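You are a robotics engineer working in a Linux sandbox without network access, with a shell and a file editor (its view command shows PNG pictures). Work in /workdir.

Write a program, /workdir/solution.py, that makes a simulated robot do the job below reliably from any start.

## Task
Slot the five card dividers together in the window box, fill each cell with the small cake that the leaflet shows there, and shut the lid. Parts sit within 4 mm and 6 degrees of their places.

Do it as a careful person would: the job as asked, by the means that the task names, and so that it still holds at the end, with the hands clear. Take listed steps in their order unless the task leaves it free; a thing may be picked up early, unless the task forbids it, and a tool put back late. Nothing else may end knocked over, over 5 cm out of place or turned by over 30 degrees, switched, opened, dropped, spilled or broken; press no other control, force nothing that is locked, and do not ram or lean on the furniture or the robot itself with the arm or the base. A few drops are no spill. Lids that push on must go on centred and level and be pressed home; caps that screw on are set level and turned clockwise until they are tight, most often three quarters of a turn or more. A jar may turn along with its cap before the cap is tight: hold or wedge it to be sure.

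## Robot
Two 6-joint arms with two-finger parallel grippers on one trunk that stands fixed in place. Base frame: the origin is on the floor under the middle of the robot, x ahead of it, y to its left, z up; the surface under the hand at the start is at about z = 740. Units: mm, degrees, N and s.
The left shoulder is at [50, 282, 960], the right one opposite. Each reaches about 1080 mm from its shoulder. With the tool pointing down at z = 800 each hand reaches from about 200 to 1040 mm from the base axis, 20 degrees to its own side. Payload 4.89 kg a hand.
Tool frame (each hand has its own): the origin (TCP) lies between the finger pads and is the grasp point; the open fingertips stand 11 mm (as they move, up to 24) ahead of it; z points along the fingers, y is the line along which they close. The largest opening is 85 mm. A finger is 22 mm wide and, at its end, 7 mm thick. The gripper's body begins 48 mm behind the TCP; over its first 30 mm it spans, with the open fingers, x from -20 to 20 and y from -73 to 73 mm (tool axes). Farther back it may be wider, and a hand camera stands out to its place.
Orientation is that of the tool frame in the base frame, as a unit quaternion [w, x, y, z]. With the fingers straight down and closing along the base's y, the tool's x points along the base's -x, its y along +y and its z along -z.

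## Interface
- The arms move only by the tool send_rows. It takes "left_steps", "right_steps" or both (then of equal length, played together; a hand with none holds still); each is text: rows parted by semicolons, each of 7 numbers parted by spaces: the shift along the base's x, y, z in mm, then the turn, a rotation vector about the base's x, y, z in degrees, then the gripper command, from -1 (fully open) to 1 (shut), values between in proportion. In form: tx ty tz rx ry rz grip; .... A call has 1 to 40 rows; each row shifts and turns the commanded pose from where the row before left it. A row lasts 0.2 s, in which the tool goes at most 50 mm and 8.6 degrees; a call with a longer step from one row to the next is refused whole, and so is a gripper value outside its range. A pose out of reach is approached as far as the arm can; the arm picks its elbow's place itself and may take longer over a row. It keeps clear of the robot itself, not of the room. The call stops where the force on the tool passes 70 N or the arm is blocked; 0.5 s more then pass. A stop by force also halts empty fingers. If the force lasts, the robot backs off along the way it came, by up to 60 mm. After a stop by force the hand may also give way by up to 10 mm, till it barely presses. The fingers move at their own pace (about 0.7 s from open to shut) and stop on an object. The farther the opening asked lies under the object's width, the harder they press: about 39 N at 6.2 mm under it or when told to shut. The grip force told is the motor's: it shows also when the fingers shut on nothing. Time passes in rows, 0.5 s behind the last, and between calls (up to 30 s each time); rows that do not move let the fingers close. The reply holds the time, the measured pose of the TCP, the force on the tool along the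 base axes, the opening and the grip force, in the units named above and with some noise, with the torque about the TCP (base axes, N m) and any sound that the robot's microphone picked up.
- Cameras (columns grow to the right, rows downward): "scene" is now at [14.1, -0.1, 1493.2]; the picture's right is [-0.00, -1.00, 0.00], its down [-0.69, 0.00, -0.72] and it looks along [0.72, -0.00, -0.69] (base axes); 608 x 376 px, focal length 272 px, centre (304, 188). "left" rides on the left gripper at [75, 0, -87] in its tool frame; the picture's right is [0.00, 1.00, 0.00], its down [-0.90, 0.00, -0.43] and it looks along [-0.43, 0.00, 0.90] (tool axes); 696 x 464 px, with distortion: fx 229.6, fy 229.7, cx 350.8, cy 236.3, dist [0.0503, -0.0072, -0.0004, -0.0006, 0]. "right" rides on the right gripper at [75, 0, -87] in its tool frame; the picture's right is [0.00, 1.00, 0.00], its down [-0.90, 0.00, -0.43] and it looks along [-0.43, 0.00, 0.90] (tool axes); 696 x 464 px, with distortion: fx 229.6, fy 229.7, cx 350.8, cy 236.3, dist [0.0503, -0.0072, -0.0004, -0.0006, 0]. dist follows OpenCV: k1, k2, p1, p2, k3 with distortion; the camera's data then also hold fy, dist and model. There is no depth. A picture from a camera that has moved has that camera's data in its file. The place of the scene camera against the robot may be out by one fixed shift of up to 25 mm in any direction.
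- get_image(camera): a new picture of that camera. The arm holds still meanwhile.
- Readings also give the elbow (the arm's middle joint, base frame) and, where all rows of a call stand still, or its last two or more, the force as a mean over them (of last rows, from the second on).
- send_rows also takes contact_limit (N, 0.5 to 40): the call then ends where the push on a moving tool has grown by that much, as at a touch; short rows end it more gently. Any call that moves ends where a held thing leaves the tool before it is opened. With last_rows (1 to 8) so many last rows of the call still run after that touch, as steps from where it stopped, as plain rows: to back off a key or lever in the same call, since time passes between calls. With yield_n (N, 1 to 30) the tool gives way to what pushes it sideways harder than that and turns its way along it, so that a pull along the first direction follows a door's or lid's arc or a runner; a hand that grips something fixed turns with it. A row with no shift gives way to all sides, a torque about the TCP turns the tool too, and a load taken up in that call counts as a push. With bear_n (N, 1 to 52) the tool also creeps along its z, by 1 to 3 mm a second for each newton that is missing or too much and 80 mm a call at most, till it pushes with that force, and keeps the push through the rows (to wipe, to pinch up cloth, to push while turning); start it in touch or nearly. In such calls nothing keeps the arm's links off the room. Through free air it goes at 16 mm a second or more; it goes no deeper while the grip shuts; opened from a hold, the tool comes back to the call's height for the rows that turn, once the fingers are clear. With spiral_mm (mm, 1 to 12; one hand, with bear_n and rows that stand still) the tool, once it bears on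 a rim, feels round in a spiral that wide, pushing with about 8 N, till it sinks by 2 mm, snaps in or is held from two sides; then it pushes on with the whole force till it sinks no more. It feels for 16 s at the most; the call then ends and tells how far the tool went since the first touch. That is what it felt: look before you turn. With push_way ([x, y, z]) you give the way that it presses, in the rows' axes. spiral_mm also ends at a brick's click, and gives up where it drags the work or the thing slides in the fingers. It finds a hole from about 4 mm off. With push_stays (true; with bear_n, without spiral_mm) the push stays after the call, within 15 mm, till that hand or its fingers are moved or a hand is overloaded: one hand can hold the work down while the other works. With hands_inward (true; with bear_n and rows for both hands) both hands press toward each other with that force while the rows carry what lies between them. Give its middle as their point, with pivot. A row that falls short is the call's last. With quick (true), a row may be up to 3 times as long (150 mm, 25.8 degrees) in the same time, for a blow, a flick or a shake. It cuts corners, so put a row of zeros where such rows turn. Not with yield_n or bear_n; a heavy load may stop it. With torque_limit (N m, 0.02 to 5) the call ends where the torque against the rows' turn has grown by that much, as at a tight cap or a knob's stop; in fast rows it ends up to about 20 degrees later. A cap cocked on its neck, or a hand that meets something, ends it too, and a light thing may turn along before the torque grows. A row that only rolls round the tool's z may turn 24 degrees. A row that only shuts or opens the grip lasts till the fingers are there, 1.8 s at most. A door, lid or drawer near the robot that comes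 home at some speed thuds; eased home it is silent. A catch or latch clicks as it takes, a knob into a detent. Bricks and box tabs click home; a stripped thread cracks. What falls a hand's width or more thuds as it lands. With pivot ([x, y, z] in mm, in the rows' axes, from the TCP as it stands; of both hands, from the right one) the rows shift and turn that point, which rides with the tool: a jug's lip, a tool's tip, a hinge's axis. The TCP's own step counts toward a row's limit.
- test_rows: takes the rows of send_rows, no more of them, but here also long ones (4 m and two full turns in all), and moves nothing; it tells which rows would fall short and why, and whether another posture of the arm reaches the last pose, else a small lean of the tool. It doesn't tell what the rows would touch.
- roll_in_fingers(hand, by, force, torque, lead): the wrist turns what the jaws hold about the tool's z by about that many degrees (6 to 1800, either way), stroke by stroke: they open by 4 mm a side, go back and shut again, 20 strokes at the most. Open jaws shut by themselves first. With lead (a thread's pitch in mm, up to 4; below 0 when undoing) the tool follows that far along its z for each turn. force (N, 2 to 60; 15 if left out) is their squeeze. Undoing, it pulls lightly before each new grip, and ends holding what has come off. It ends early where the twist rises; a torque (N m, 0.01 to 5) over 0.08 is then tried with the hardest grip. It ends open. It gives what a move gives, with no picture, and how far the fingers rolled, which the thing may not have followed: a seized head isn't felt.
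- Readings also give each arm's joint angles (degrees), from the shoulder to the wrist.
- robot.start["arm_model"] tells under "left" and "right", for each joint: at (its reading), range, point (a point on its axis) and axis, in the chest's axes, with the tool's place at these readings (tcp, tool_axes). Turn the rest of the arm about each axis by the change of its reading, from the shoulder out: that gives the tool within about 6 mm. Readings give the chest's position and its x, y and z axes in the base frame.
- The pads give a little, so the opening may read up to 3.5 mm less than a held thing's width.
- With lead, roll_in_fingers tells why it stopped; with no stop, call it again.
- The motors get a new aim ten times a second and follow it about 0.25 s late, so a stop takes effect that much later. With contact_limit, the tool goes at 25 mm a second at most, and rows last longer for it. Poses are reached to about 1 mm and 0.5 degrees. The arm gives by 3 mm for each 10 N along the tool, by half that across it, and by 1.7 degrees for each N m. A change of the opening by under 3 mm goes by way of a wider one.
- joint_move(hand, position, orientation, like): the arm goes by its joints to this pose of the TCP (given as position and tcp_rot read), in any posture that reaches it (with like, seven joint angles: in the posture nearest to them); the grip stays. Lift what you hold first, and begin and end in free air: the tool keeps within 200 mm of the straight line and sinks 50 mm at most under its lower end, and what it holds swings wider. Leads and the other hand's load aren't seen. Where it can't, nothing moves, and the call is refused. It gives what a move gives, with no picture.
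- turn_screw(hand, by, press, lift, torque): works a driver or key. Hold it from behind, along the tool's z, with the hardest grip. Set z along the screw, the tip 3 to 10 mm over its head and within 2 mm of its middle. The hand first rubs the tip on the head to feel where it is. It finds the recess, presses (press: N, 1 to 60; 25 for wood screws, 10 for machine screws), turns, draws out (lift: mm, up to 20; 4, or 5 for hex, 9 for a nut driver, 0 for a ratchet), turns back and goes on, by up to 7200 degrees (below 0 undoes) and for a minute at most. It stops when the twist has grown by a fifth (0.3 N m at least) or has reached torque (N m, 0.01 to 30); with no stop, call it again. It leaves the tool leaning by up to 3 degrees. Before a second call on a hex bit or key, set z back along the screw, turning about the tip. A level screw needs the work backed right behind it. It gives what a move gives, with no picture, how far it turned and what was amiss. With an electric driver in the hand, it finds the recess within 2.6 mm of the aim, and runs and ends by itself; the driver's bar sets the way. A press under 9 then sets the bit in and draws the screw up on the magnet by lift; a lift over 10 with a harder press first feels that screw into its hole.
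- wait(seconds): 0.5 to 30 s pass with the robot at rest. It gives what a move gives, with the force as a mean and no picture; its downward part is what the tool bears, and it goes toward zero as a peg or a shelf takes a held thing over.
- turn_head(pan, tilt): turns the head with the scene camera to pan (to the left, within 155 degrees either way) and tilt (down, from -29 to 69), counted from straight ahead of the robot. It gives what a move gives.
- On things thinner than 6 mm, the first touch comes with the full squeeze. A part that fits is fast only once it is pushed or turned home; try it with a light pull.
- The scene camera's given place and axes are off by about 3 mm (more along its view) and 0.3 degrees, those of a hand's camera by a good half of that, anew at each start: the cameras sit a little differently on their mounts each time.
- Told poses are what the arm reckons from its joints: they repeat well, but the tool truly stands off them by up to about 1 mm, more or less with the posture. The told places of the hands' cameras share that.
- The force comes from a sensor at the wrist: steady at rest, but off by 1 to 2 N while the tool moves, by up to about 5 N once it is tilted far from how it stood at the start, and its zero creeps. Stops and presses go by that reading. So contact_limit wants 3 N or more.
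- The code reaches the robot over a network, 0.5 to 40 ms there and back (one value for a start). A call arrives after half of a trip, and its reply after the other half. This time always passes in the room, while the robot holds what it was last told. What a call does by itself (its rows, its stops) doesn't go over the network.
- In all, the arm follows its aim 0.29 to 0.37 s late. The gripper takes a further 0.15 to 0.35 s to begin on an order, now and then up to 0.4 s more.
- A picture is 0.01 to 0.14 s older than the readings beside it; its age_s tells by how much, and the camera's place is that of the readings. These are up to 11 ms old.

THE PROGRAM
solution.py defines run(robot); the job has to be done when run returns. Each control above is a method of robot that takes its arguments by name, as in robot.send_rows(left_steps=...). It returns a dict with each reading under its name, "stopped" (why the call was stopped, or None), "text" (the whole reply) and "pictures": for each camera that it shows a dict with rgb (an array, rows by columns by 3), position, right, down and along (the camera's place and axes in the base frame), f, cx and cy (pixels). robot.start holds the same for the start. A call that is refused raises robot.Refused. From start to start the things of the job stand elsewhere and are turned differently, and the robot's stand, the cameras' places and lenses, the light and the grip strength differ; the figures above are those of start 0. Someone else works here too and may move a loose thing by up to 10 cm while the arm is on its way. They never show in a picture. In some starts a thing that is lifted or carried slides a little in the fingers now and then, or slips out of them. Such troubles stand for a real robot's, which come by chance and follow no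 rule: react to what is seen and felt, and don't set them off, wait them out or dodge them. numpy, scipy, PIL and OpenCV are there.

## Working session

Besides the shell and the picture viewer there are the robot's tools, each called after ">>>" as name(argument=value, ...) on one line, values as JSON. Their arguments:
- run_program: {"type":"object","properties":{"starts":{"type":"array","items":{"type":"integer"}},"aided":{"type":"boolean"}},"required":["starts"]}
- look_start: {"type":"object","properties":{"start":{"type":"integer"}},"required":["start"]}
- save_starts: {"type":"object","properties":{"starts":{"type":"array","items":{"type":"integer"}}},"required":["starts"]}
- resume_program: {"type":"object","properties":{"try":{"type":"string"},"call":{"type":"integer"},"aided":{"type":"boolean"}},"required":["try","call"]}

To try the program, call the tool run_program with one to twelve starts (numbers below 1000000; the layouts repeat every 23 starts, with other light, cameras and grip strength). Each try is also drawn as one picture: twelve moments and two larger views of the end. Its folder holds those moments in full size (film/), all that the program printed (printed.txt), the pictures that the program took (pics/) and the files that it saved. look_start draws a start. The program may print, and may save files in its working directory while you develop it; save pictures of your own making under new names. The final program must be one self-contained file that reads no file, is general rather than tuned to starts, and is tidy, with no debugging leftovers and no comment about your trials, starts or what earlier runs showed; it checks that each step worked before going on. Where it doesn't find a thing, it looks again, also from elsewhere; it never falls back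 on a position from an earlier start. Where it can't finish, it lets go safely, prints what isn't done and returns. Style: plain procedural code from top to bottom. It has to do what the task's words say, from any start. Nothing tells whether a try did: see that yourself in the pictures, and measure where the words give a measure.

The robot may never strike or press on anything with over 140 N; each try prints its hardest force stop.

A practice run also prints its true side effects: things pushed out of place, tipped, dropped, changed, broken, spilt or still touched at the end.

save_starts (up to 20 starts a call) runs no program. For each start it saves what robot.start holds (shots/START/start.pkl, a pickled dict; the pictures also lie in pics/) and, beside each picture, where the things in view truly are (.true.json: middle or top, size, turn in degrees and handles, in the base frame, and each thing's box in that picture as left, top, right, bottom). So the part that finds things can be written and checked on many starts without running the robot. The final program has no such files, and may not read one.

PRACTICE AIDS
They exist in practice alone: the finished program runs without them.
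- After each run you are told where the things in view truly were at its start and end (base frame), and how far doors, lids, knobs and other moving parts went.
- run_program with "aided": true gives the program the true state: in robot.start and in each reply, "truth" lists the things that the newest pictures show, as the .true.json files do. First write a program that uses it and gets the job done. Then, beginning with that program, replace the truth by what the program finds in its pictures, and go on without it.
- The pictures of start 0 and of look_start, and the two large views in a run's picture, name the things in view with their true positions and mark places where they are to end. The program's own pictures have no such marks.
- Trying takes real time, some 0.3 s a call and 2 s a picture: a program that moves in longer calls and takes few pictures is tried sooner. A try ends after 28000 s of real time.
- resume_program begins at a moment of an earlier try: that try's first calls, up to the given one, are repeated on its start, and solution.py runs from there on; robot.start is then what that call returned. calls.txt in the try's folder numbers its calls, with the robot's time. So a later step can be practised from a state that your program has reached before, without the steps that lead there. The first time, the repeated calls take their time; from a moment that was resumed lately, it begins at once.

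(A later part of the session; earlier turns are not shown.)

```bash
cd /workdir; cat dev/p6*.py dev/p8*.py
```

```text
# ---------------------------------------------------------------- finding the cakes

CUP = ((0.0, 17.0, 0), (18.0, 22.2, 0))
SHAPES = {  # height over the base, radius, and whether the stretch below has the cake's own colour
    "steamed": CUP + ((18, 20.5, 0), (27, 20.5, 1), (33, 18.5, 1), (36, 14, 1), (36.1, 5, 1), (37, 0, 0)),
    "sesame": CUP + ((18, 19.5, 0), (25, 18.6, 1), (31, 15.4, 1), (36, 10.5, 1), (37.5, 6, 1), (38, 0, 1)),
    "coconut": CUP + ((18, 20, 0), (22, 20, 1), (29, 17.5, 1), (32.5, 16, 1), (38, 12, 0)),
    "chocolate": CUP + ((18, 20, 0), (22, 20.5, 1), (30, 18.5, 1), (35, 14.5, 1), (37.5, 6, 1), (38, 0, 1)),
    "yam": CUP + ((18, 18.5, 0), (32, 20, 1), (35, 18, 1), (36.5, 8, 1), (38, 7, 0))}
RING = np.stack([np.cos(np.arange(24) * np.pi / 12), np.sin(np.arange(24) * np.pi / 12), np.zeros(24)], 1)
PATCH, PATCH_PITCH = 128, 0.6
UP = np.array([0.0, 0.0, 1.0])


def cross_axes(axis):
    """Rows: two unit vectors square to the axis, and the axis."""
    first = np.cross(axis, (1.0, 0.0, 0.0) if abs(axis[0]) < 0.8 else UP)
    first /= np.linalg.norm(first)
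    return np.array([first, np.cross(axis, first), axis])


def leaned(lean):
    """The upward axis, tipped by the length of lean (degrees) toward its direction."""
    return Rotation.from_rotvec((-lean[1], lean[0], 0.0), degrees=True).apply(UP)


def tilt_of(cake):
    return float(np.degrees(np.arccos(np.clip(cake["axis"][2], -1.0, 1.0))))


def screens(but):
    """The things that can hide a cake whose middle is at but."""
    blocks = [thing for thing in obstacles(("table", "box", "lid"))[2:] if np.linalg.norm(thing[0] - but) > 15.0]
    blocks += [(middle, axes, half + 1.0) for middle, axes, half in wall_blocks(state["box"])]
    for card in state["cards"]:
        if card["where"] == "box":
            blocks.append(block(seat(card, state["box"]), (0, 0, FLOOR_Z + 14), (card["length"] / 2, 2.5, 15)))
    return blocks


def patch_of(view, kind, middle, blocks):
    """The view's surroundings of a cake, drawn square to the line of sight: where its colour is, and what counts."""
    distance = np.linalg.norm(middle - view["place"])
    axes = cross_axes((middle - view["place"]) / distance)
    steps = (np.arange(PATCH) - PATCH / 2) * PATCH_PITCH
    points = middle + steps[None, :, None] * axes[0] + steps[:, None, None] * axes[1]
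    pixels = project(view, points)
    weight = sample(view["free"] * (1.0 - colour(view, "lid")), pixels)
    for centre, turn, half in blocks:
        if np.linalg.norm(np.maximum(abs((middle - centre) @ turn) - half, 0)) < 130.0:
            start, way = (view["place"] - centre) @ turn, (points - view["place"]) @ turn + 1e-6
            low, high = (-half - start) / way, (half - start) / way
            enters, leaves = np.minimum(low, high).max(-1), np.maximum(low, high).min(-1)
            weight[(enters < leaves) & (enters < 1.0 - 5.0 / distance)] = 0.0
    weight *= (200.0 / max(distance, 130.0)) ** 2
    seen = weight * sample(colour(view, kind), pixels) * (steps[None, :] ** 2 + steps[:, None] ** 2 < 36.0 ** 2)
    return {"place": view["place"], "axes": axes, "scale": distance / PATCH_PITCH, "weight": weight, "seen": seen,
            "total": seen.sum()}


def overlap(patches, kind, middle, axis):
    """How well a cake that stands so covers its colour in the patches (0 to 1)."""
    shape = np.array(SHAPES[kind])
    heights = shape[:, 0] - CAKE_HEIGHT / 2
    rings = middle + heights[:, None, None] * axis + shape[:, 1, None, None] * (RING @ cross_axes(axis))
    both, either = 0.0, 150.0
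    for patch in patches:
        local = (rings - patch["place"]) @ patch["axes"].T
        pixels = np.int32((local[..., :2] / local[..., 2:] * patch["scale"] + PATCH / 2) * 16)
        drawn = np.zeros((PATCH, PATCH), np.float32)
        level = (patch["place"] - middle) @ axis
        for index in np.argsort(-abs((heights[1:] + heights[:-1]) / 2 - level)):
            hull = cv2.convexHull(pixels[index:index + 2].reshape(-1, 2))
            cv2.fillConvexPoly(drawn, hull, shape[index + 1, 2], cv2.LINE_8, 4)
        common = np.vdot(drawn, patch["seen"])
        both, either = both + common, either + np.vdot(drawn, patch["weight"]) + patch["total"] - common
    return both / either


def nearest_views(views, point, count):
    shown = facing(views, point, 450.0)
    return sorted(shown, key=lambda view: np.linalg.norm(view["place"] - point))[:count]


def fit_colour(views, cake, search):
    """The place and axis near the cake's that explain its colour best; with search, it may lie in any way."""
    blocks, kind = screens(cake["middle"]), cake["kind"]
    patches = [patch_of(view, kind, cake["middle"], blocks) for view in views]

    def score(values):
        return overlap(patches, kind, values[:3], leaned(values[3:]))

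    way = cake["axis"][:2] / max(np.linalg.norm(cake["axis"][:2]), 1e-6)
    starts = [np.array([*cake["middle"], *(tilt_of(cake) * way)])]
    best = climb(score, starts[0], (4, 4, 4, 12, 12), 2, 0.05)
    if search and (score(best) < 0.8 or np.linalg.norm(best[3:]) > 35.0):
        for tilt in (76.0, 137.0):
            for way in RING[::3, :2]:
                lean = tilt * way
                place = climb(lambda place: score(np.array([*place, TABLE_Z + 21, *lean])),
                              cake["middle"][:2] - 9.0 * leaned(lean)[:2], (5, 5), 1, 0.3)
                starts.append(np.array([*place, TABLE_Z + 21, *lean]))
        starts = sorted(starts[1:], key=score)[-2:]
        best = max([best] + [climb(score, start, (3, 3, 3, 12, 12), 2, 0.05) for start in starts], key=score)
    return dict(cake, middle=best[:3], axis=leaned(best[3:]), quality=score(best))


def fit_level(views, cake, spread=0.0):
    """The level shift of the cake, searched so far round, that explains its colour best."""
    blocks, kind = screens(cake["middle"]), cake["kind"]
    patches = [patch_of(view, kind, cake["middle"], blocks) for view in views]

    def score(shift):
        return overlap(patches, kind, cake["middle"] + np.append(shift, 0.0), cake["axis"])

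    shift = climb(score, max(np.vstack([(0.0, 0.0), spread * RING[::4, :2]]), key=score), (2.5, 2.5), 2, 0.05)
    return dict(cake, middle=cake["middle"] + np.append(shift, 0.0), quality=score(shift))


def fit_cup(views, middle):
    """A cake that stands on its head, from the bright round bottom of its cup."""
    top = UP * CAKE_HEIGHT / 2
    pairs = np.stack([15.6 * RING, 18.4 * RING], 1) + top

    def steps(place):
        return np.mean([contrast(view, np.append(place, middle[2]) + pairs, 0.1) for view in views], 0)

    def score(place):
        return steps(place).mean()

    shifts = combinations(np.arange(-6, 7, 1.5), np.arange(-6, 7, 1.5), [0])[:, :2]
    middle = np.append(climb(score, max(middle[:2] + shifts, key=score), (1, 1), 1, 0.05), middle[2])
    white = share(views, "white", middle + top + 11.0 * RING).mean()
    return {"kind": None, "middle": middle, "axis": -UP, "where": "table",
            "quality": np.sort(steps(middle[:2]))[:16].mean() * white}


def ground(point):
    """The height of the board or the table under a point."""
    return BOARD_Z if np.all(abs(to_frame(state["board"], point)[:2]) < state["board_half"]) else TABLE_Z


def peaks(values, points, least, apart):
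    """The raster points at which the values peak, the highest first."""
    tops = np.argwhere((values == ndimage.maximum_filter(values, 9)) & (values > least))
    found = []
    for row, column in sorted(tops, key=lambda top: -values[tuple(top)]):
        if all(np.linalg.norm(points[row, column] - other) > apart for other in found):
            found.append(points[row, column])
    return found


def disc(radius, pitch, size):
    steps = np.arange(-size, size + 1) * pitch
    return np.float32(steps[:, None] ** 2 + steps[None, :] ** 2 <= radius ** 2)


def in_box(point, margin=0.0):
    return "box" in state and np.all(abs(to_frame(state["box"], point)[:2]) < (BOX_X + margin, BOX_Y + margin))


def on_table(views, point, near=None):
    """Whether the views show table or board round this point, and it is not in the box nor far from near."""
    if near is not None and np.linalg.norm((point - near)[:2]) > 75.0:
        return False
    ring = np.append(point[:2], TABLE_Z + 6) + 40.0 * RING
    plain = share(views, "white", ring) + share(views, "board", ring) + share(views, "card", ring)
    return plain.mean() > 0.6 and not in_box(point, 8.0) and len(facing(views, point, 450.0)) > 0


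def apart_from(point, cakes):
    return all(np.linalg.norm(point[:2] - cake["middle"][:2]) > 33.0 for cake in cakes)


def find_cups(views, cakes, near):
    """Cakes that stand on their heads, away from the given ones."""
    inner, outer = disc(15.0, 1.5, 16) - disc(9.0, 1.5, 16), disc(23.0, 1.5, 16) - disc(19.0, 1.5, 16)
    quarter = np.pad(np.ones((17, 17), np.float32), (0, 16))
    kernel, cups = quarter * (inner / (inner * quarter).sum() - outer / (outer * quarter).sum()), []
    for base in (TABLE_Z, BOARD_Z):
        points = raster(base + CAKE_HEIGHT, 1.5)
        grey = mean_grey(views, points)
        rise = np.min([cv2.filter2D(grey, -1, np.rot90(kernel, count).copy()) for count in range(4)], 0)
        spots = [point for point in peaks(rise * (share(views, "white", points) > 0.7), points, 0.02, 20.0)
                 if ground(point) == base and apart_from(point, cakes) and on_table(views, point, near)]
        cups += [fit_cup(nearest_views(views, point, 4), point - UP * CAKE_HEIGHT / 2) for point in spots[:8]]
    return [cup for cup in cups if cup["quality"] > 0.27]


def find_cakes(views, near=None):
    """The cakes that these views show outside the box: all of them, or those near a point."""
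    fits, points, kernel = [], raster(TABLE_Z + 32.0, 3.0), disc(18.0, 3.0, 6)
    for kind in KINDS:
        cover = cv2.filter2D(share(views, kind, points), -1, kernel / kernel.sum())
        cover -= ndimage.grey_opening(cover, 21)
        for point in [point for point in peaks(cover, points, 0.07, 36.0) if on_table(views, point, near)][:4]:
            guess = {"kind": kind, "middle": np.append(point[:2], ground(point) + 19.0), "axis": UP, "where": "table"}
            fits.append(fit_colour(nearest_views(views, guess["middle"], 4), guess, True))
    fits = [cake for cake in fits if cake["quality"] > 0.52 and tilt_of(cake) < 158.0
            and TABLE_Z + 10 < cake["middle"][2] < BOARD_Z + 30 and on_table(views, cake["middle"])]
    cakes = []
    for cake in sorted(fits + find_cups(views, fits, near), key=lambda cake: -cake["quality"]):
        if apart_from(cake["middle"], cakes):
            cakes.append(cake)
    return cakes


# ---------------------------------------------------------------- looking round

CAMERA, SIGHT = np.array([75.0, 0.0, -87.0]), np.array([-0.26, 0.0, 0.966])
SURVEYS = (((740, 380, 1010, 0, 10), (890, 380, 1010, 0, 10), (880, 120, 1010, 0, 10), (740, 120, 1010, 0, 10)),
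           ((700, 470, 980, 30, 0), (880, 470, 980, 30, 25), (930, 250, 980, -30, 25), (900, 20, 980, -40, 25),
            (720, 20, 980, -60, 5), (680, 250, 980, 0, 0)))


def look(hand):
    shot = state["robot"].get_image(camera=hand)["pictures"][hand]
    return make_view(hand, shot, measured(hand), opening(hand))


def views_of(target, distance, count):
    """Pictures of a point: one from as steeply above as can be, the others from directions far apart."""
    turns = combinations(np.arange(-150.0, 151.0, 30.0), (-15.0, 0.0, 15.0, 25.0))
    poses, blocks = np.column_stack([np.zeros((len(turns), 3)), turns]), obstacles()
    poses[:, :3] = target - tool_axes(poses) @ (CAMERA + distance * SIGHT)
    good = {hand: room_along(hand, poses[:, None], 85.0, blocks) > 15.0 for hand in SIDE}
    hand = max(SIDE, key=lambda hand: good[hand].sum())
    if not good[hand].any():
        raise Trouble("no hand gets a view of %s" % np.round(target))
    poses = poses[good[hand]]
    ways, views = tool_axes(poses) @ SIGHT, []
    lines = target - ways[:, None] * np.linspace(30.0, distance, 12)[:, None]
    costs = 0.001 * abs(poses[:, 3]) + 0.5 * (gaps(lines, 12.0, lid_blocks(state["box"], state["lid"])) < 0.0)
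    merits, apart = -3.0 * ways[:, 2], np.full(len(poses), 2.0)
    for _ in range(count):
        best = np.argmax(merits - costs)
        travel(hand, poses[best], 85.0)
        views.append(look(hand))
        merits = apart = np.minimum(apart, np.linalg.norm(ways - ways[best], axis=1))
    return views


def survey(stations):
    """Pictures of the table by both hands, from these poses of the left hand and their mirror images."""
    views = []
    for hand, side in SIDE.items():
        own = []
        for station in stations:
            travel(hand, within_reach(hand, np.multiply(station, (1, side, 1, side, 1))), 85.0)
            own.append(look(hand))
        if hand not in state["white"]:
            calibrate_camera(hand, own)
        views += own
    return views


def read_leaflet():
    """Notes which kind of cake the leaflet shows in each cell."""
    for x, y, z in ((930, -70, 1060), (930, 70, 1060), (960, -260, 1020), (960, 260, 1020), (990, -140, 990),
                    (990, 40, 990), (900, -400, 1080), (900, 400, 1080)):
        hand = "left" if y > 0 else "right"
        travel(hand, within_reach(hand, (x, y, z, 0.0, 40.0)), 85.0)
        for kinds, miss in map(read_panel, leaflet_panels(look(hand))):
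            if miss < 0.1:
                state["kinds"] = kinds
                return
    raise Trouble("the leaflet cannot be read")


def settled(views, cake):
    """A nearly upright cake stands on the board or on the table, or it leans on the board's edge."""
    if tilt_of(cake) > 45.0:
        return cake
    local = to_frame(state["board"], cake["middle"])[:2]
    beyond = abs(local) - state["board_half"]
    ways = [(ground(cake["middle"]) + CAKE_HEIGHT / 2, UP)]
    if -8.0 < beyond.max() < 30.0:
        outward = turn_z(state["board"][2])[:2, beyond.argmax()] * np.sign(local[beyond.argmax()])
        ways = [(TABLE_Z + CAKE_HEIGHT / 2, UP), (BOARD_Z + CAKE_HEIGHT / 2, UP),
                (TABLE_Z + rest_height(LEANING), leaned(LEANING * outward))]
    near = nearest_views(views, cake["middle"], 4)
    fits = [fit_level(near, dict(cake, middle=np.append(cake["middle"][:2], z), axis=axis)) for z, axis in ways]
    return max(fits, key=lambda fit: fit["quality"])


def cakes_at(where):
    return [cake for cake in state["cakes"] if cake["where"] == where]


def note_cakes(views):
    """Notes the cakes that are not yet in their cells. Tells whether all ten are known."""
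    state["cakes"] = cakes = cakes_at("cell")
    found = [settled(views, cake) for cake in find_cakes(views)]
    for cake in sorted(found, key=lambda cake: cake["kind"] is None):
        if len(cakes) < len(CELLS) and (cake["kind"] is None or sum(cake["kind"] == c["kind"] for c in cakes) < 2):
            cakes.append(cake)
    return len(cakes) == len(CELLS)


def look_round():
    """Finds the board, the box, the cards and the cakes, from more places if need be."""
    views = []
    for stations in SURVEYS:
        views += survey(stations)
        board = (state["board"], state["board_half"]) if "board" in state else find_board(views)
        box = find_box(views)
        if board is None or box is None:
            continue
        state["board"], state["board_half"] = board
        note_box(box)
        state["cards"] = state["cards"] or find_cards(views)
        if state["cards"] and note_cakes(views):
            return
    if not state["cards"]:
        raise Trouble("the box and the dividers are not all to be seen")


def note_box(box):
    """Notes where the box stands, and with it the cakes in it."""
    old = state.get("box", box)
    state["box"] = np.array([*box[:2], old[2] + wrap(box[2] - old[2])])
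    for cake in cakes_at("cell"):
        cake["middle"] = to_world(box, to_frame(old, cake["middle"]))


def follow_box(views, spread=4.0):
    """Corrects the box's place from its rim in these views."""
    box, quality = fit_frame(views, rim_pairs(), state["box"], spread, spread / 3.0)
    if quality < 0.15:
        raise Trouble("the box is not where it was")
    note_box(box)


def inspect(cake):
    """Looks at a cake on the table from three sides, and notes how it lies and of which kind it is."""
    views = views_of(cake["middle"], 220.0, 3)
    cake["where"] = "sought"
    found = [fit for fit in find_cakes(views, cake["middle"]) if apart_from(fit["middle"], cakes_at("table"))]
    if found:
        nearest = min(found, key=lambda fit: np.linalg.norm(fit["middle"] - cake["middle"]))
        cake.update(settled(views, nearest))
    cake["where"] = "table"
    if not found:
        raise Trouble("a cake is not where it was")
```

```bash
cd /workdir; cat dev/p7*.py
```

```text
# ---------------------------------------------------------------- planning: cards, box wall and lid

CARD_GRIP_DEPTH, CARD_OPENING = 13.0, 18.0
WALL_GRIP_DEPTH, WALL_OPENING = 12.0, 24.0
LID_OPENING = 70.0
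FLIPS = (-360.0, -180.0, 0.0, 180.0, 360.0)


def seat(card, box):
    """The frame of a card that sits in the box."""
    return np.array([*to_world(box, (card["slot"], 0, 0))[:2], box[2] + (90.0 if card["length"] == SHORT_CARD else 0)])


def pinch(frame, tips, grip, width=CARD_THICK):
    """The tool pose that has its fingertips at that height, across the frame's x; grip is (along, flip, pitch)."""
    along, flip, pitch = grip
    return backed([*to_world(frame, (along, 0.0, tips)), frame[2] + flip, pitch], tip_lead(width))


def card_path(card, frame, grip, twist):
    """Tool poses that bring a held card over the box askew, under the rim, straight, and down to its seat."""
    tips = CARD_HEIGHT - CARD_GRIP_DEPTH
    askew = frame + [0.0, 0.0, twist * (26.0 if card["length"] == SHORT_CARD else 16.0)]
    return [pinch(askew, RIM_Z + 16 + tips, grip), pinch(askew, RIM_Z - 7 + tips, grip),
            pinch(frame, RIM_Z - 7 + tips, grip), pinch(frame, FLOOR_Z + tips, grip)]


def plan_card(card, box, skip=()):
    """The hand, its grip, the card's half turns on the way and the side it goes in askew to; None if there is none."""
    around = obstacles((card, *skip), box)
    inside = obstacles(("box", card, *skip), box) + wall_blocks(box)
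    alongs = (-20.0, 20.0) if card["length"] == SHORT_CARD else (0.0,)
    for lean in (0.0, 8.0, 16.0, 24.0, 30.0):
        for hand in ("right", "left"):
            grips = combinations(alongs, FLIPS[1:4], sorted({-lean, lean}))
            picks = np.array([pinch(card["frame"], BOARD_Z + CARD_HEIGHT - CARD_GRIP_DEPTH, grip) for grip in grips])
            rooms = room_along(hand, np.stack([picks, raised(picks, 25), raised(picks, 60)], 1), CARD_OPENING, around)
            ways = [(room, grip, turn, twist) for room, grip in zip(rooms, grips) if room > 2.0
                    for turn in FLIPS for twist in (-1.0, 1.0)]
            if not ways:
                continue
            paths = np.array([card_path(card, seat(card, box) + [0, 0, turn], grip, twist)
                              for _, grip, turn, twist in ways])
            rooms = np.minimum(room_along(hand, paths, CARD_OPENING, inside), [way[0] for way in ways])
            turning = abs(paths[:, 3, 3]) + np.array([abs(way[1][1]) for way in ways])
            best = np.argmax(np.minimum(rooms, 8.0) - 0.002 * turning)
            if rooms[best] > 2.0:
                return (hand, *ways[best][1:])
    return None


def drag_path(start, goal, wall, grip, count):
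    """Tool poses that hold a wall (its frame in the box) while the box slides from start to goal."""
    boxes = np.linspace(start, goal, count)
    return np.array([pinch([*to_world(box, (*wall[:2], 0))[:2], box[2] + wall[2]], RIM_Z - WALL_GRIP_DEPTH, grip)
                     for box in boxes])


def plan_drag(start, goal, skip=()):
    """The hand, the wall and the grip with which to slide the box to the goal; None if there are none."""
    ways = [((0.0, WALL / 2 - BOX_Y, 0.0), along) for along in (-110.0, -55.0, 0.0, 55.0, 110.0)]
    ways += [((side * (BOX_X - WALL / 2), 0.0, 90.0), along) for side in (-1, 1) for along in (-30.0, 25.0)]
    ways = [(wall, np.array([along, flip, pitch])) for wall, along in ways for flip in FLIPS
            for pitch in (-30.0, -15.0, 0.0, 15.0, 30.0)]
    paths = np.array([drag_path(start, goal, wall, grip, 6) for wall, grip in ways])
    ends = [np.stack([paths[:, end], raised(paths[:, end], 45.0)], 1) for end in (0, -1)]
    effort = [0.15 * abs(grip[2]) + 0.03 * abs(grip[0]) + 0.04 * abs(wall[0]) for wall, grip in ways]
    best = (-1e3, None)
    for hand in SIDE:
        room = room_along(hand, paths, WALL_OPENING, obstacles(("box", "lid", *skip)))
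        for box, end in zip((start, goal), ends):
            room = np.minimum(room, room_along(hand, end, WALL_OPENING, obstacles(("box", *skip), box)))
            far_walls = clearance(hand, raised(end[:, 0], WALL_GRIP_DEPTH + 8.0), WALL_OPENING, wall_blocks(box))
            room = np.minimum(room, np.where(far_walls > 2.0, 1e3, -1.0))
        scores = np.where(room > 3.0, np.minimum(room, 10.0) - effort, -1e3)
        if scores.max() > best[0]:
            best = (scores.max(), (hand, *ways[scores.argmax()]))
    return best[1]


def lid_path(box, grip, angles):
    """Tool poses in which the inner face of the rear finger leads the lid's edge, and later its tip the lid's top."""
    poses = []
    for angle in angles:
        _, y, z = lid_point(0.0, LID_LENGTH, 0.0, angle)
        y += np.interp(angle, (0.0, 20.0, 50.0, 60.0), (4.0, 10.0, 10.0, 0.0)) - LID_OPENING / 2
        z += np.interp(angle, (0.0, 10.0, 20.0, 50.0, 60.0), (1.0, 0.0, -4.0, -5.0, -13.0))
        poses.append(pinch([*to_world(box, (0, y, 0))[:2], box[2]], z, grip, LID_OPENING))
    return np.array(poses)


def plan_lid(box, skip=()):
    """The hand and the grip with which to lead the lid shut; None if there are none."""
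    grips = combinations((0.0, -50.0, 50.0, -100.0, 100.0), FLIPS, (0.0, -12.0, 12.0, -24.0, 24.0))
    paths = np.array([lid_path(box, grip, (LID_OPEN + 8, 110.0, 90.0, 60.0, 30.0, 0.0)) for grip in grips])
    paths = np.concatenate([paths, raised(paths[:, [0, -1]], 30.0)], 1)
    effort, best = 0.3 * abs(grips[:, 2]) + 0.03 * abs(grips[:, 0]) + 0.002 * abs(paths[:, 0, 3]), (-1e3, None)
    for hand in SIDE:
        room = room_along(hand, paths, LID_OPENING, obstacles(("box", "lid", *skip), box))
        scores = np.where(room > 3.0, -effort, -1e3)
        if scores.max() > best[0]:
            best = (scores.max(), (hand, grips[scores.argmax()]))
    return best[1]


# ---------------------------------------------------------------- planning: cakes

CAKE_OPENING, CAKE_WIDTH, CELL_OPENING = 58.0, 40.0, 44.2
CELLS = combinations((-120.0, -60.0, 0.0, 60.0, 120.0), (31.0, -31.0), [FLOOR_Z + CAKE_HEIGHT / 2])
PITCHES, CELL_PITCH, CELL_LIFT = np.arange(-69.0, 43.0, 5.0), 6.0, 11.0
LEANING, ON_ITS_SIDE = 23.0, 76.0


def cake_poses(middles, turns, beyond):
    """Tool poses for each middle and each (yaw, pitch), with the fingertips so far beyond the middle."""
    poses = [[*middle, *turn] for middle in middles for turn in turns]
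    return backed(poses, tip_lead(CAKE_WIDTH) - beyond)


def cake_room(hand, poses, blocks):
    """The clearance for gripping or letting go of a cake at each pose, with the ways there and away."""
    paths = np.stack([poses, backed(poses, 30.0), backed(poses, 70.0), raised(poses, 40.0)], 1)
    return room_along(hand, paths, (CAKE_OPENING,) * 3 + (CAKE_WIDTH,), blocks)


def cake_grips(cake, hands, pitches, beyond, box=None, square=True):
    """The possible grips as (clearance, hand, pose); with square, the fingers close square to a toppled cake's axis."""
    yaws = np.arange(-210.0, 211.0, 15.0)
    if square and 10.0 < tilt_of(cake) < 170.0:
        yaws = np.degrees(np.arctan2(cake["axis"][1], cake["axis"][0])) + np.array(FLIPS)
    poses, blocks = cake_poses([cake["middle"]], combinations(yaws, pitches), beyond), obstacles((cake,), box)
    return [(room, hand, pose) for hand in hands for room, pose in zip(cake_room(hand, poses, blocks), poses)
            if room > 2.0]


def plain_grip(cake, hands, box=None):
    """The best grip from straight above as (hand, pose), or None."""
    grips = cake_grips(cake, hands, [CELL_PITCH], -1.0, box) if tilt_of(cake) < 10.0 else []
    return max(grips, key=lambda grip: min(grip[0], 12.0) - 0.02 * abs(grip[2][3]))[1:] if grips else None


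def over_cell(cell, box, yaws):
    """Tool poses that hold a cake in a cell with the fingertips just clear of the cards' tops."""
    return cake_poses([to_world(box, CELLS[cell]) + UP * CELL_LIFT], combinations(yaws, [CELL_PITCH]), -1.0)


def cell_pose(hand, cell, box):
    """The pose in which the hand lets a cake down into a cell, its fingers clear of the walls; None if it cannot."""
    poses = over_cell(cell, box, box[2] + np.arange(-405.0, 406.0, 15.0))
    room = room_along(hand, np.stack([poses, raised(poses, 25.0), raised(poses, 50.0)], 1), CELL_OPENING,
                      lid_blocks(box, state["lid"]))
    walls = clearance(hand, poses, CELL_OPENING, wall_blocks(box))
    scores = np.minimum(room, 8.0) + 3.0 * np.minimum(walls, 7.0) - 0.01 * abs(poses[:, 3])
    scores[(room < 3.0) | (walls < 0.0)] = -1e3
    return poses[scores.argmax()] if scores.max() > -1e3 else None


def cell_hands(cell, box):
    return [hand for hand in SIDE if cell_pose(hand, cell, box) is not None]


def reaches(hand, places, height, spare=12.0):
    """Whether the hand gets over these level places, pointing down."""
    flat = np.reshape(places, (-1, 2))
    poses = np.column_stack([flat, np.full(len(flat), height), np.zeros((len(flat), 2))])
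    return (arm_shape(hand, poses)["spare"] > spare).reshape(np.shape(places)[:-1])


def rack_points():
    return np.vstack([to_world(card["frame"], combinations(np.linspace(-1, 1, 7) * card["length"] / 2, [0], [0]))
                      for card in state["cards"]])[:, :2]


def free_spots(cake, boxes):
    """Flat places to set a cake down on, clear of the box in each of its frames, with the room round each."""
    half_x, half_y = state["board_half"]
    local = combinations(np.arange(25.0 - half_x, half_x, 22.0), np.arange(-half_y - 140, half_y + 140, 22.0), [0])
    spots = to_world(state["board"], local)
    from_edge = outside(local[:, :2], (-half_x, -half_y), (half_x, half_y))
    spots[:, 2] = np.where(from_edge < 0.0, BOARD_Z, TABLE_Z)
    room = np.linalg.norm(spots[:, None, :2] - rack_points(), axis=-1).min(1) + 5.0
    boxes = np.atleast_2d(boxes)
    room = np.minimum(room, outside(into_frames(boxes, spots), (-BOX_X, -BOX_Y), (BOX_X, BOX_Y)).min(0))
    room = np.minimum(room, outside(into_frames(boxes[[0, -1]], spots), (-BOX_X, 0), (BOX_X, 140.0)).min(0))
    for other in state["cakes"]:
        if other is not cake and other["where"] == "table":
            room = np.minimum(room, np.linalg.norm(spots[:, :2] - other["middle"][:2], axis=1) - 10.0)
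    good = (room > 50.0) & ((from_edge < -24.0) | (from_edge > 36.0)) & (abs(spots[:, 1]) < 490.0)
    return spots[good], room[good]


def rest_height(tilt):
    """How high a cake's middle is when it touches the ground tipped by so much."""
    height, radius = np.array(SHAPES["yam"])[:, :2].T
    return float(np.max((CAKE_HEIGHT / 2 - height) * np.cos(np.radians(tilt)) + radius * np.sin(np.radians(tilt))))


def turned_pitches(cake, pose, tilt):
    """The pitches at which a cake gripped in this pose comes to the given tilt."""
    toward = cake["axis"] @ heading(pose[3])
    senses = (-1.0, 1.0) if tilt_of(cake) > 170.0 else (1.0 if toward >= 0.0 else -1.0,)
    pitches = [pose[4] + sense * (tilt_of(cake) - tilt) for sense in senses]
    return [pitch for pitch in pitches if PITCHES.min() - 1.0 <= pitch <= PITCHES.max() + 1.0]


def next_tilts(cake):
    """The tilts to which one grip can bring a cake on its way to upright, the best first."""
    tilt = tilt_of(cake)
    return (0.0,) if tilt < 40.0 else (0.0, 12.0) if tilt < 112.0 else (ON_ITS_SIDE, ON_ITS_SIDE + 5.0)


def plan_drop(cake, hand, grip, pitch, tilt, boxes, fetchers):
    """Where the hand can set down a cake that it took in the grip, so that it can be dealt with from there."""
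    spots, room = free_spots(cake, boxes)
    served = [reaches(fetcher, spots[:, :2], 860.0) for fetcher in SIDE]
    wanted = np.any([near for fetcher, near in zip(SIDE, served) if fetcher in fetchers], 0)
    scores = np.minimum(room, 75.0 if tilt < 40 else 130.0) + 30.0 * np.sum(served, 0) * (tilt < 40)
    scores -= 0.04 * np.linalg.norm(spots - cake["middle"], axis=1) + 0.05 * abs(spots[:, 0] - 720.0)
    spots = spots[np.argsort(-scores)[wanted[np.argsort(-scores)]]] + UP * rest_height(tilt)
    turns = combinations(grip[3] + np.arange(-360.0, 360.0, 20.0), [pitch])
    axis, offset = (cake["axis"], cake["middle"] - grip[:3]) @ tool_axes(grip)
    blocks = obstacles((cake,))
    for first in range(0, len(spots), 25):
        poses = np.array([[*spot, *turn] for spot in spots[first:first + 25] for turn in turns])
        middles = poses[:, :3].copy()
        poses[:, :3] -= tool_axes(poses) @ offset
        rooms = cake_room(hand, poses, blocks)
        order = np.argsort(0.002 * np.arange(len(poses)) + 0.005 * abs(poses[:, 3] - grip[3]) - np.minimum(rooms, 7.0))
        for index in order[rooms[order] > 2.0][:8]:
            placed = dict(cake, middle=middles[index], axis=tool_axes(poses[index]) @ axis if tilt > 40 else UP)
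            if can_go_on(cake, placed, boxes[-1], fetchers):
                return poses[index]
    return None


def can_go_on(cake, placed, box, fetchers):
    """Whether a cake, once set down so, can be fetched or stood up."""
    cakes = state["cakes"]
    state["cakes"] = [other for other in cakes if other is not cake]
    if tilt_of(placed) < 10.0:
        good = plain_grip(placed, fetchers, box) is not None
    else:
        grips = cake_grips(placed, SIDE, PITCHES[::2], 6.0, box)
        goal = next_tilts(placed)[0]
        good = sum(len(turned_pitches(placed, pose, goal)) for room, _, pose in grips if room > 3.0) > 1
    state["cakes"] = cakes
    return good


def plan_shift(cake, boxes, fetchers):
    """The hand, the grip and the pose to let go in, which move a cake to a free place and turn it toward upright."""
    tilt = tilt_of(cake)
    beyond = 2.0 if tilt < 40.0 else 6.0
    for goal, square in [(goal, True) for goal in (*next_tilts(cake), tilt)] + [(tilt, False)]:
        grips = cake_grips(cake, SIDE, PITCHES, beyond, square=square)
        ways = [(min(room, 7.0) - 0.002 * ((pose[4] + 8) ** 2 + (pitch + 8) ** 2) - 0.004 * abs(pose[3]), hand, pose,
                 pitch) for room, hand, pose in grips for pitch in turned_pitches(cake, pose, goal)]
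        tried = set()
        for _, hand, pose, pitch in sorted(ways, key=lambda way: -way[0]):
            if (hand, round(pitch / 12.0)) not in tried and len(tried) < 8:
                tried.add((hand, round(pitch / 12.0)))
                drop = plan_drop(cake, hand, pose, pitch, goal, boxes, fetchers)
                if drop is not None:
                    return hand, pose, drop
    return None


# ---------------------------------------------------------------- planning: where the box is best worked on

def box_candidates():
    """Frames on the board and clear of the rack in which the arms reach the whole box, with a cost for each."""
    start, (half_x, half_y) = state["box"], state["board_half"]
    local = combinations(np.arange(40.0 - half_x, half_x - 40, 15.0), np.arange(-half_y, half_y, 15.0), [0])
    frames = np.array([start] + [[x, y, start[2] + turn] for x, y, _ in to_world(state["board"], local)
                                 for turn in np.arange(-100.0, 101.0, 10.0)])
    feet = out_of_frames(frames, combinations((-100, 100), (-45, 45))).reshape(-1, 2)
    feet = into_frames(state["board"][None], feet).reshape(len(frames), -1, 2)
    frames = frames[outside(feet, -state["board_half"], state["board_half"]).max(1) < 0.0]
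    cells = np.array([reaches(hand, out_of_frames(frames, CELLS), 860.0) for hand in SIDE])
    frames, cells = frames[cells.any(0).all(1)], cells[:, cells.any(0).all(1)]
    shift = np.linalg.norm(frames[:, :2] - start[:2], axis=1) + 2.0 * abs(frames[:, 2] - start[2])
    costs = 0.003 * shift + 0.6 * (shift > 0.0)
    for card in [card for card in state["cards"] if card["where"] == "rack"]:
        places = out_of_frames(frames, [(card["slot"], 0.0)])[:, 0]
        yaws, needed = frames[:, 2] + seat(card, np.zeros(3))[2], np.full(len(frames), 1e4)
        for pitch in (24.0, -24.0, 16.0, -16.0, 8.0, -8.0, 0.0):
            poses = np.column_stack([places, np.full(len(frames), 850.0), yaws, np.full(len(frames), pitch)])
            needed[arm_shape("right", poses)["spare"] > 30.0] = abs(pitch)
        shaded = outside(into_frames(frames, [card["frame"]])[:, 0], (-BOX_X, 0), (BOX_X, 140.0)) < 40.0
        costs += 0.008 * needed + 1e3 * shaded
    return frames[costs < 50.0], cells[:, costs < 50.0], costs[costs < 50.0]


def swept(frames, points):
    """How near the box comes to each point (columns) as it slides to each frame (rows)."""
    return np.min([outside(into_frames(state["box"] + part * (frames - state["box"]), points), (-BOX_X, -BOX_Y),
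                           (BOX_X, BOX_Y)) for part in np.linspace(0.0, 1.0, 11)], 0)


def workable(box):
    """Whether the cards, the cakes and the lid could all be handled with the box in this frame."""
    return (all(cell_hands(cell, box) for cell in range(len(CELLS))) and plan_lid(box, state["cakes"])
            and all(plan_card(card, box, state["cakes"]) for card in state["cards"] if card["where"] == "rack"))


def plan_box():
    """The frame to work on the box in and the cakes to clear away first, with the least extra handling; or None."""
    frames, cells, costs = box_candidates()
    cakes = [cake for cake in state["cakes"] if cake["where"] == "table"]
    places = np.reshape([cake["middle"][:2] for cake in cakes], (-1, 2))
    now = state["box"][None]
    near_rack = swept(frames, rack_points())
    costs += 1e3 * (near_rack < np.minimum(14.0, swept(now, rack_points()) - 1.0)).any(1)
    shaded = outside(into_frames(frames, places), (-BOX_X, BOX_Y), (BOX_X, 140.0)) < 25.0
    blocking = (swept(frames, places) < np.minimum(40.0, swept(now, places) - 1.0)) | shaded
    for index, cake in enumerate(cakes):
        if not cake_grips(cake, SIDE, PITCHES[::2], 2.0):
            costs += 1e3 * blocking[:, index]
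        if tilt_of(cake) < 10.0:
            own = [cell for cell, kind in enumerate(state["kinds"]) if kind == cake["kind"]]
            near = np.array([reaches(hand, cake["middle"][:2], 860.0) for hand in SIDE])
            direct = cells[near][:, :, own].any(0).mean(1) if own else 1.0
            costs += np.where(blocking[:, index], 1.2, 1.0 - direct)
    for index in [index for index in np.argsort(costs)[:400] if costs[index] < 500.0][::3][:40]:
        box, first = frames[index], [cake for cake, flag in zip(cakes, blocking[index]) if flag]
        if workable(box) and (np.allclose(box, state["box"]) or plan_drag(state["box"], box, first)):
            return box, first
    return None
```

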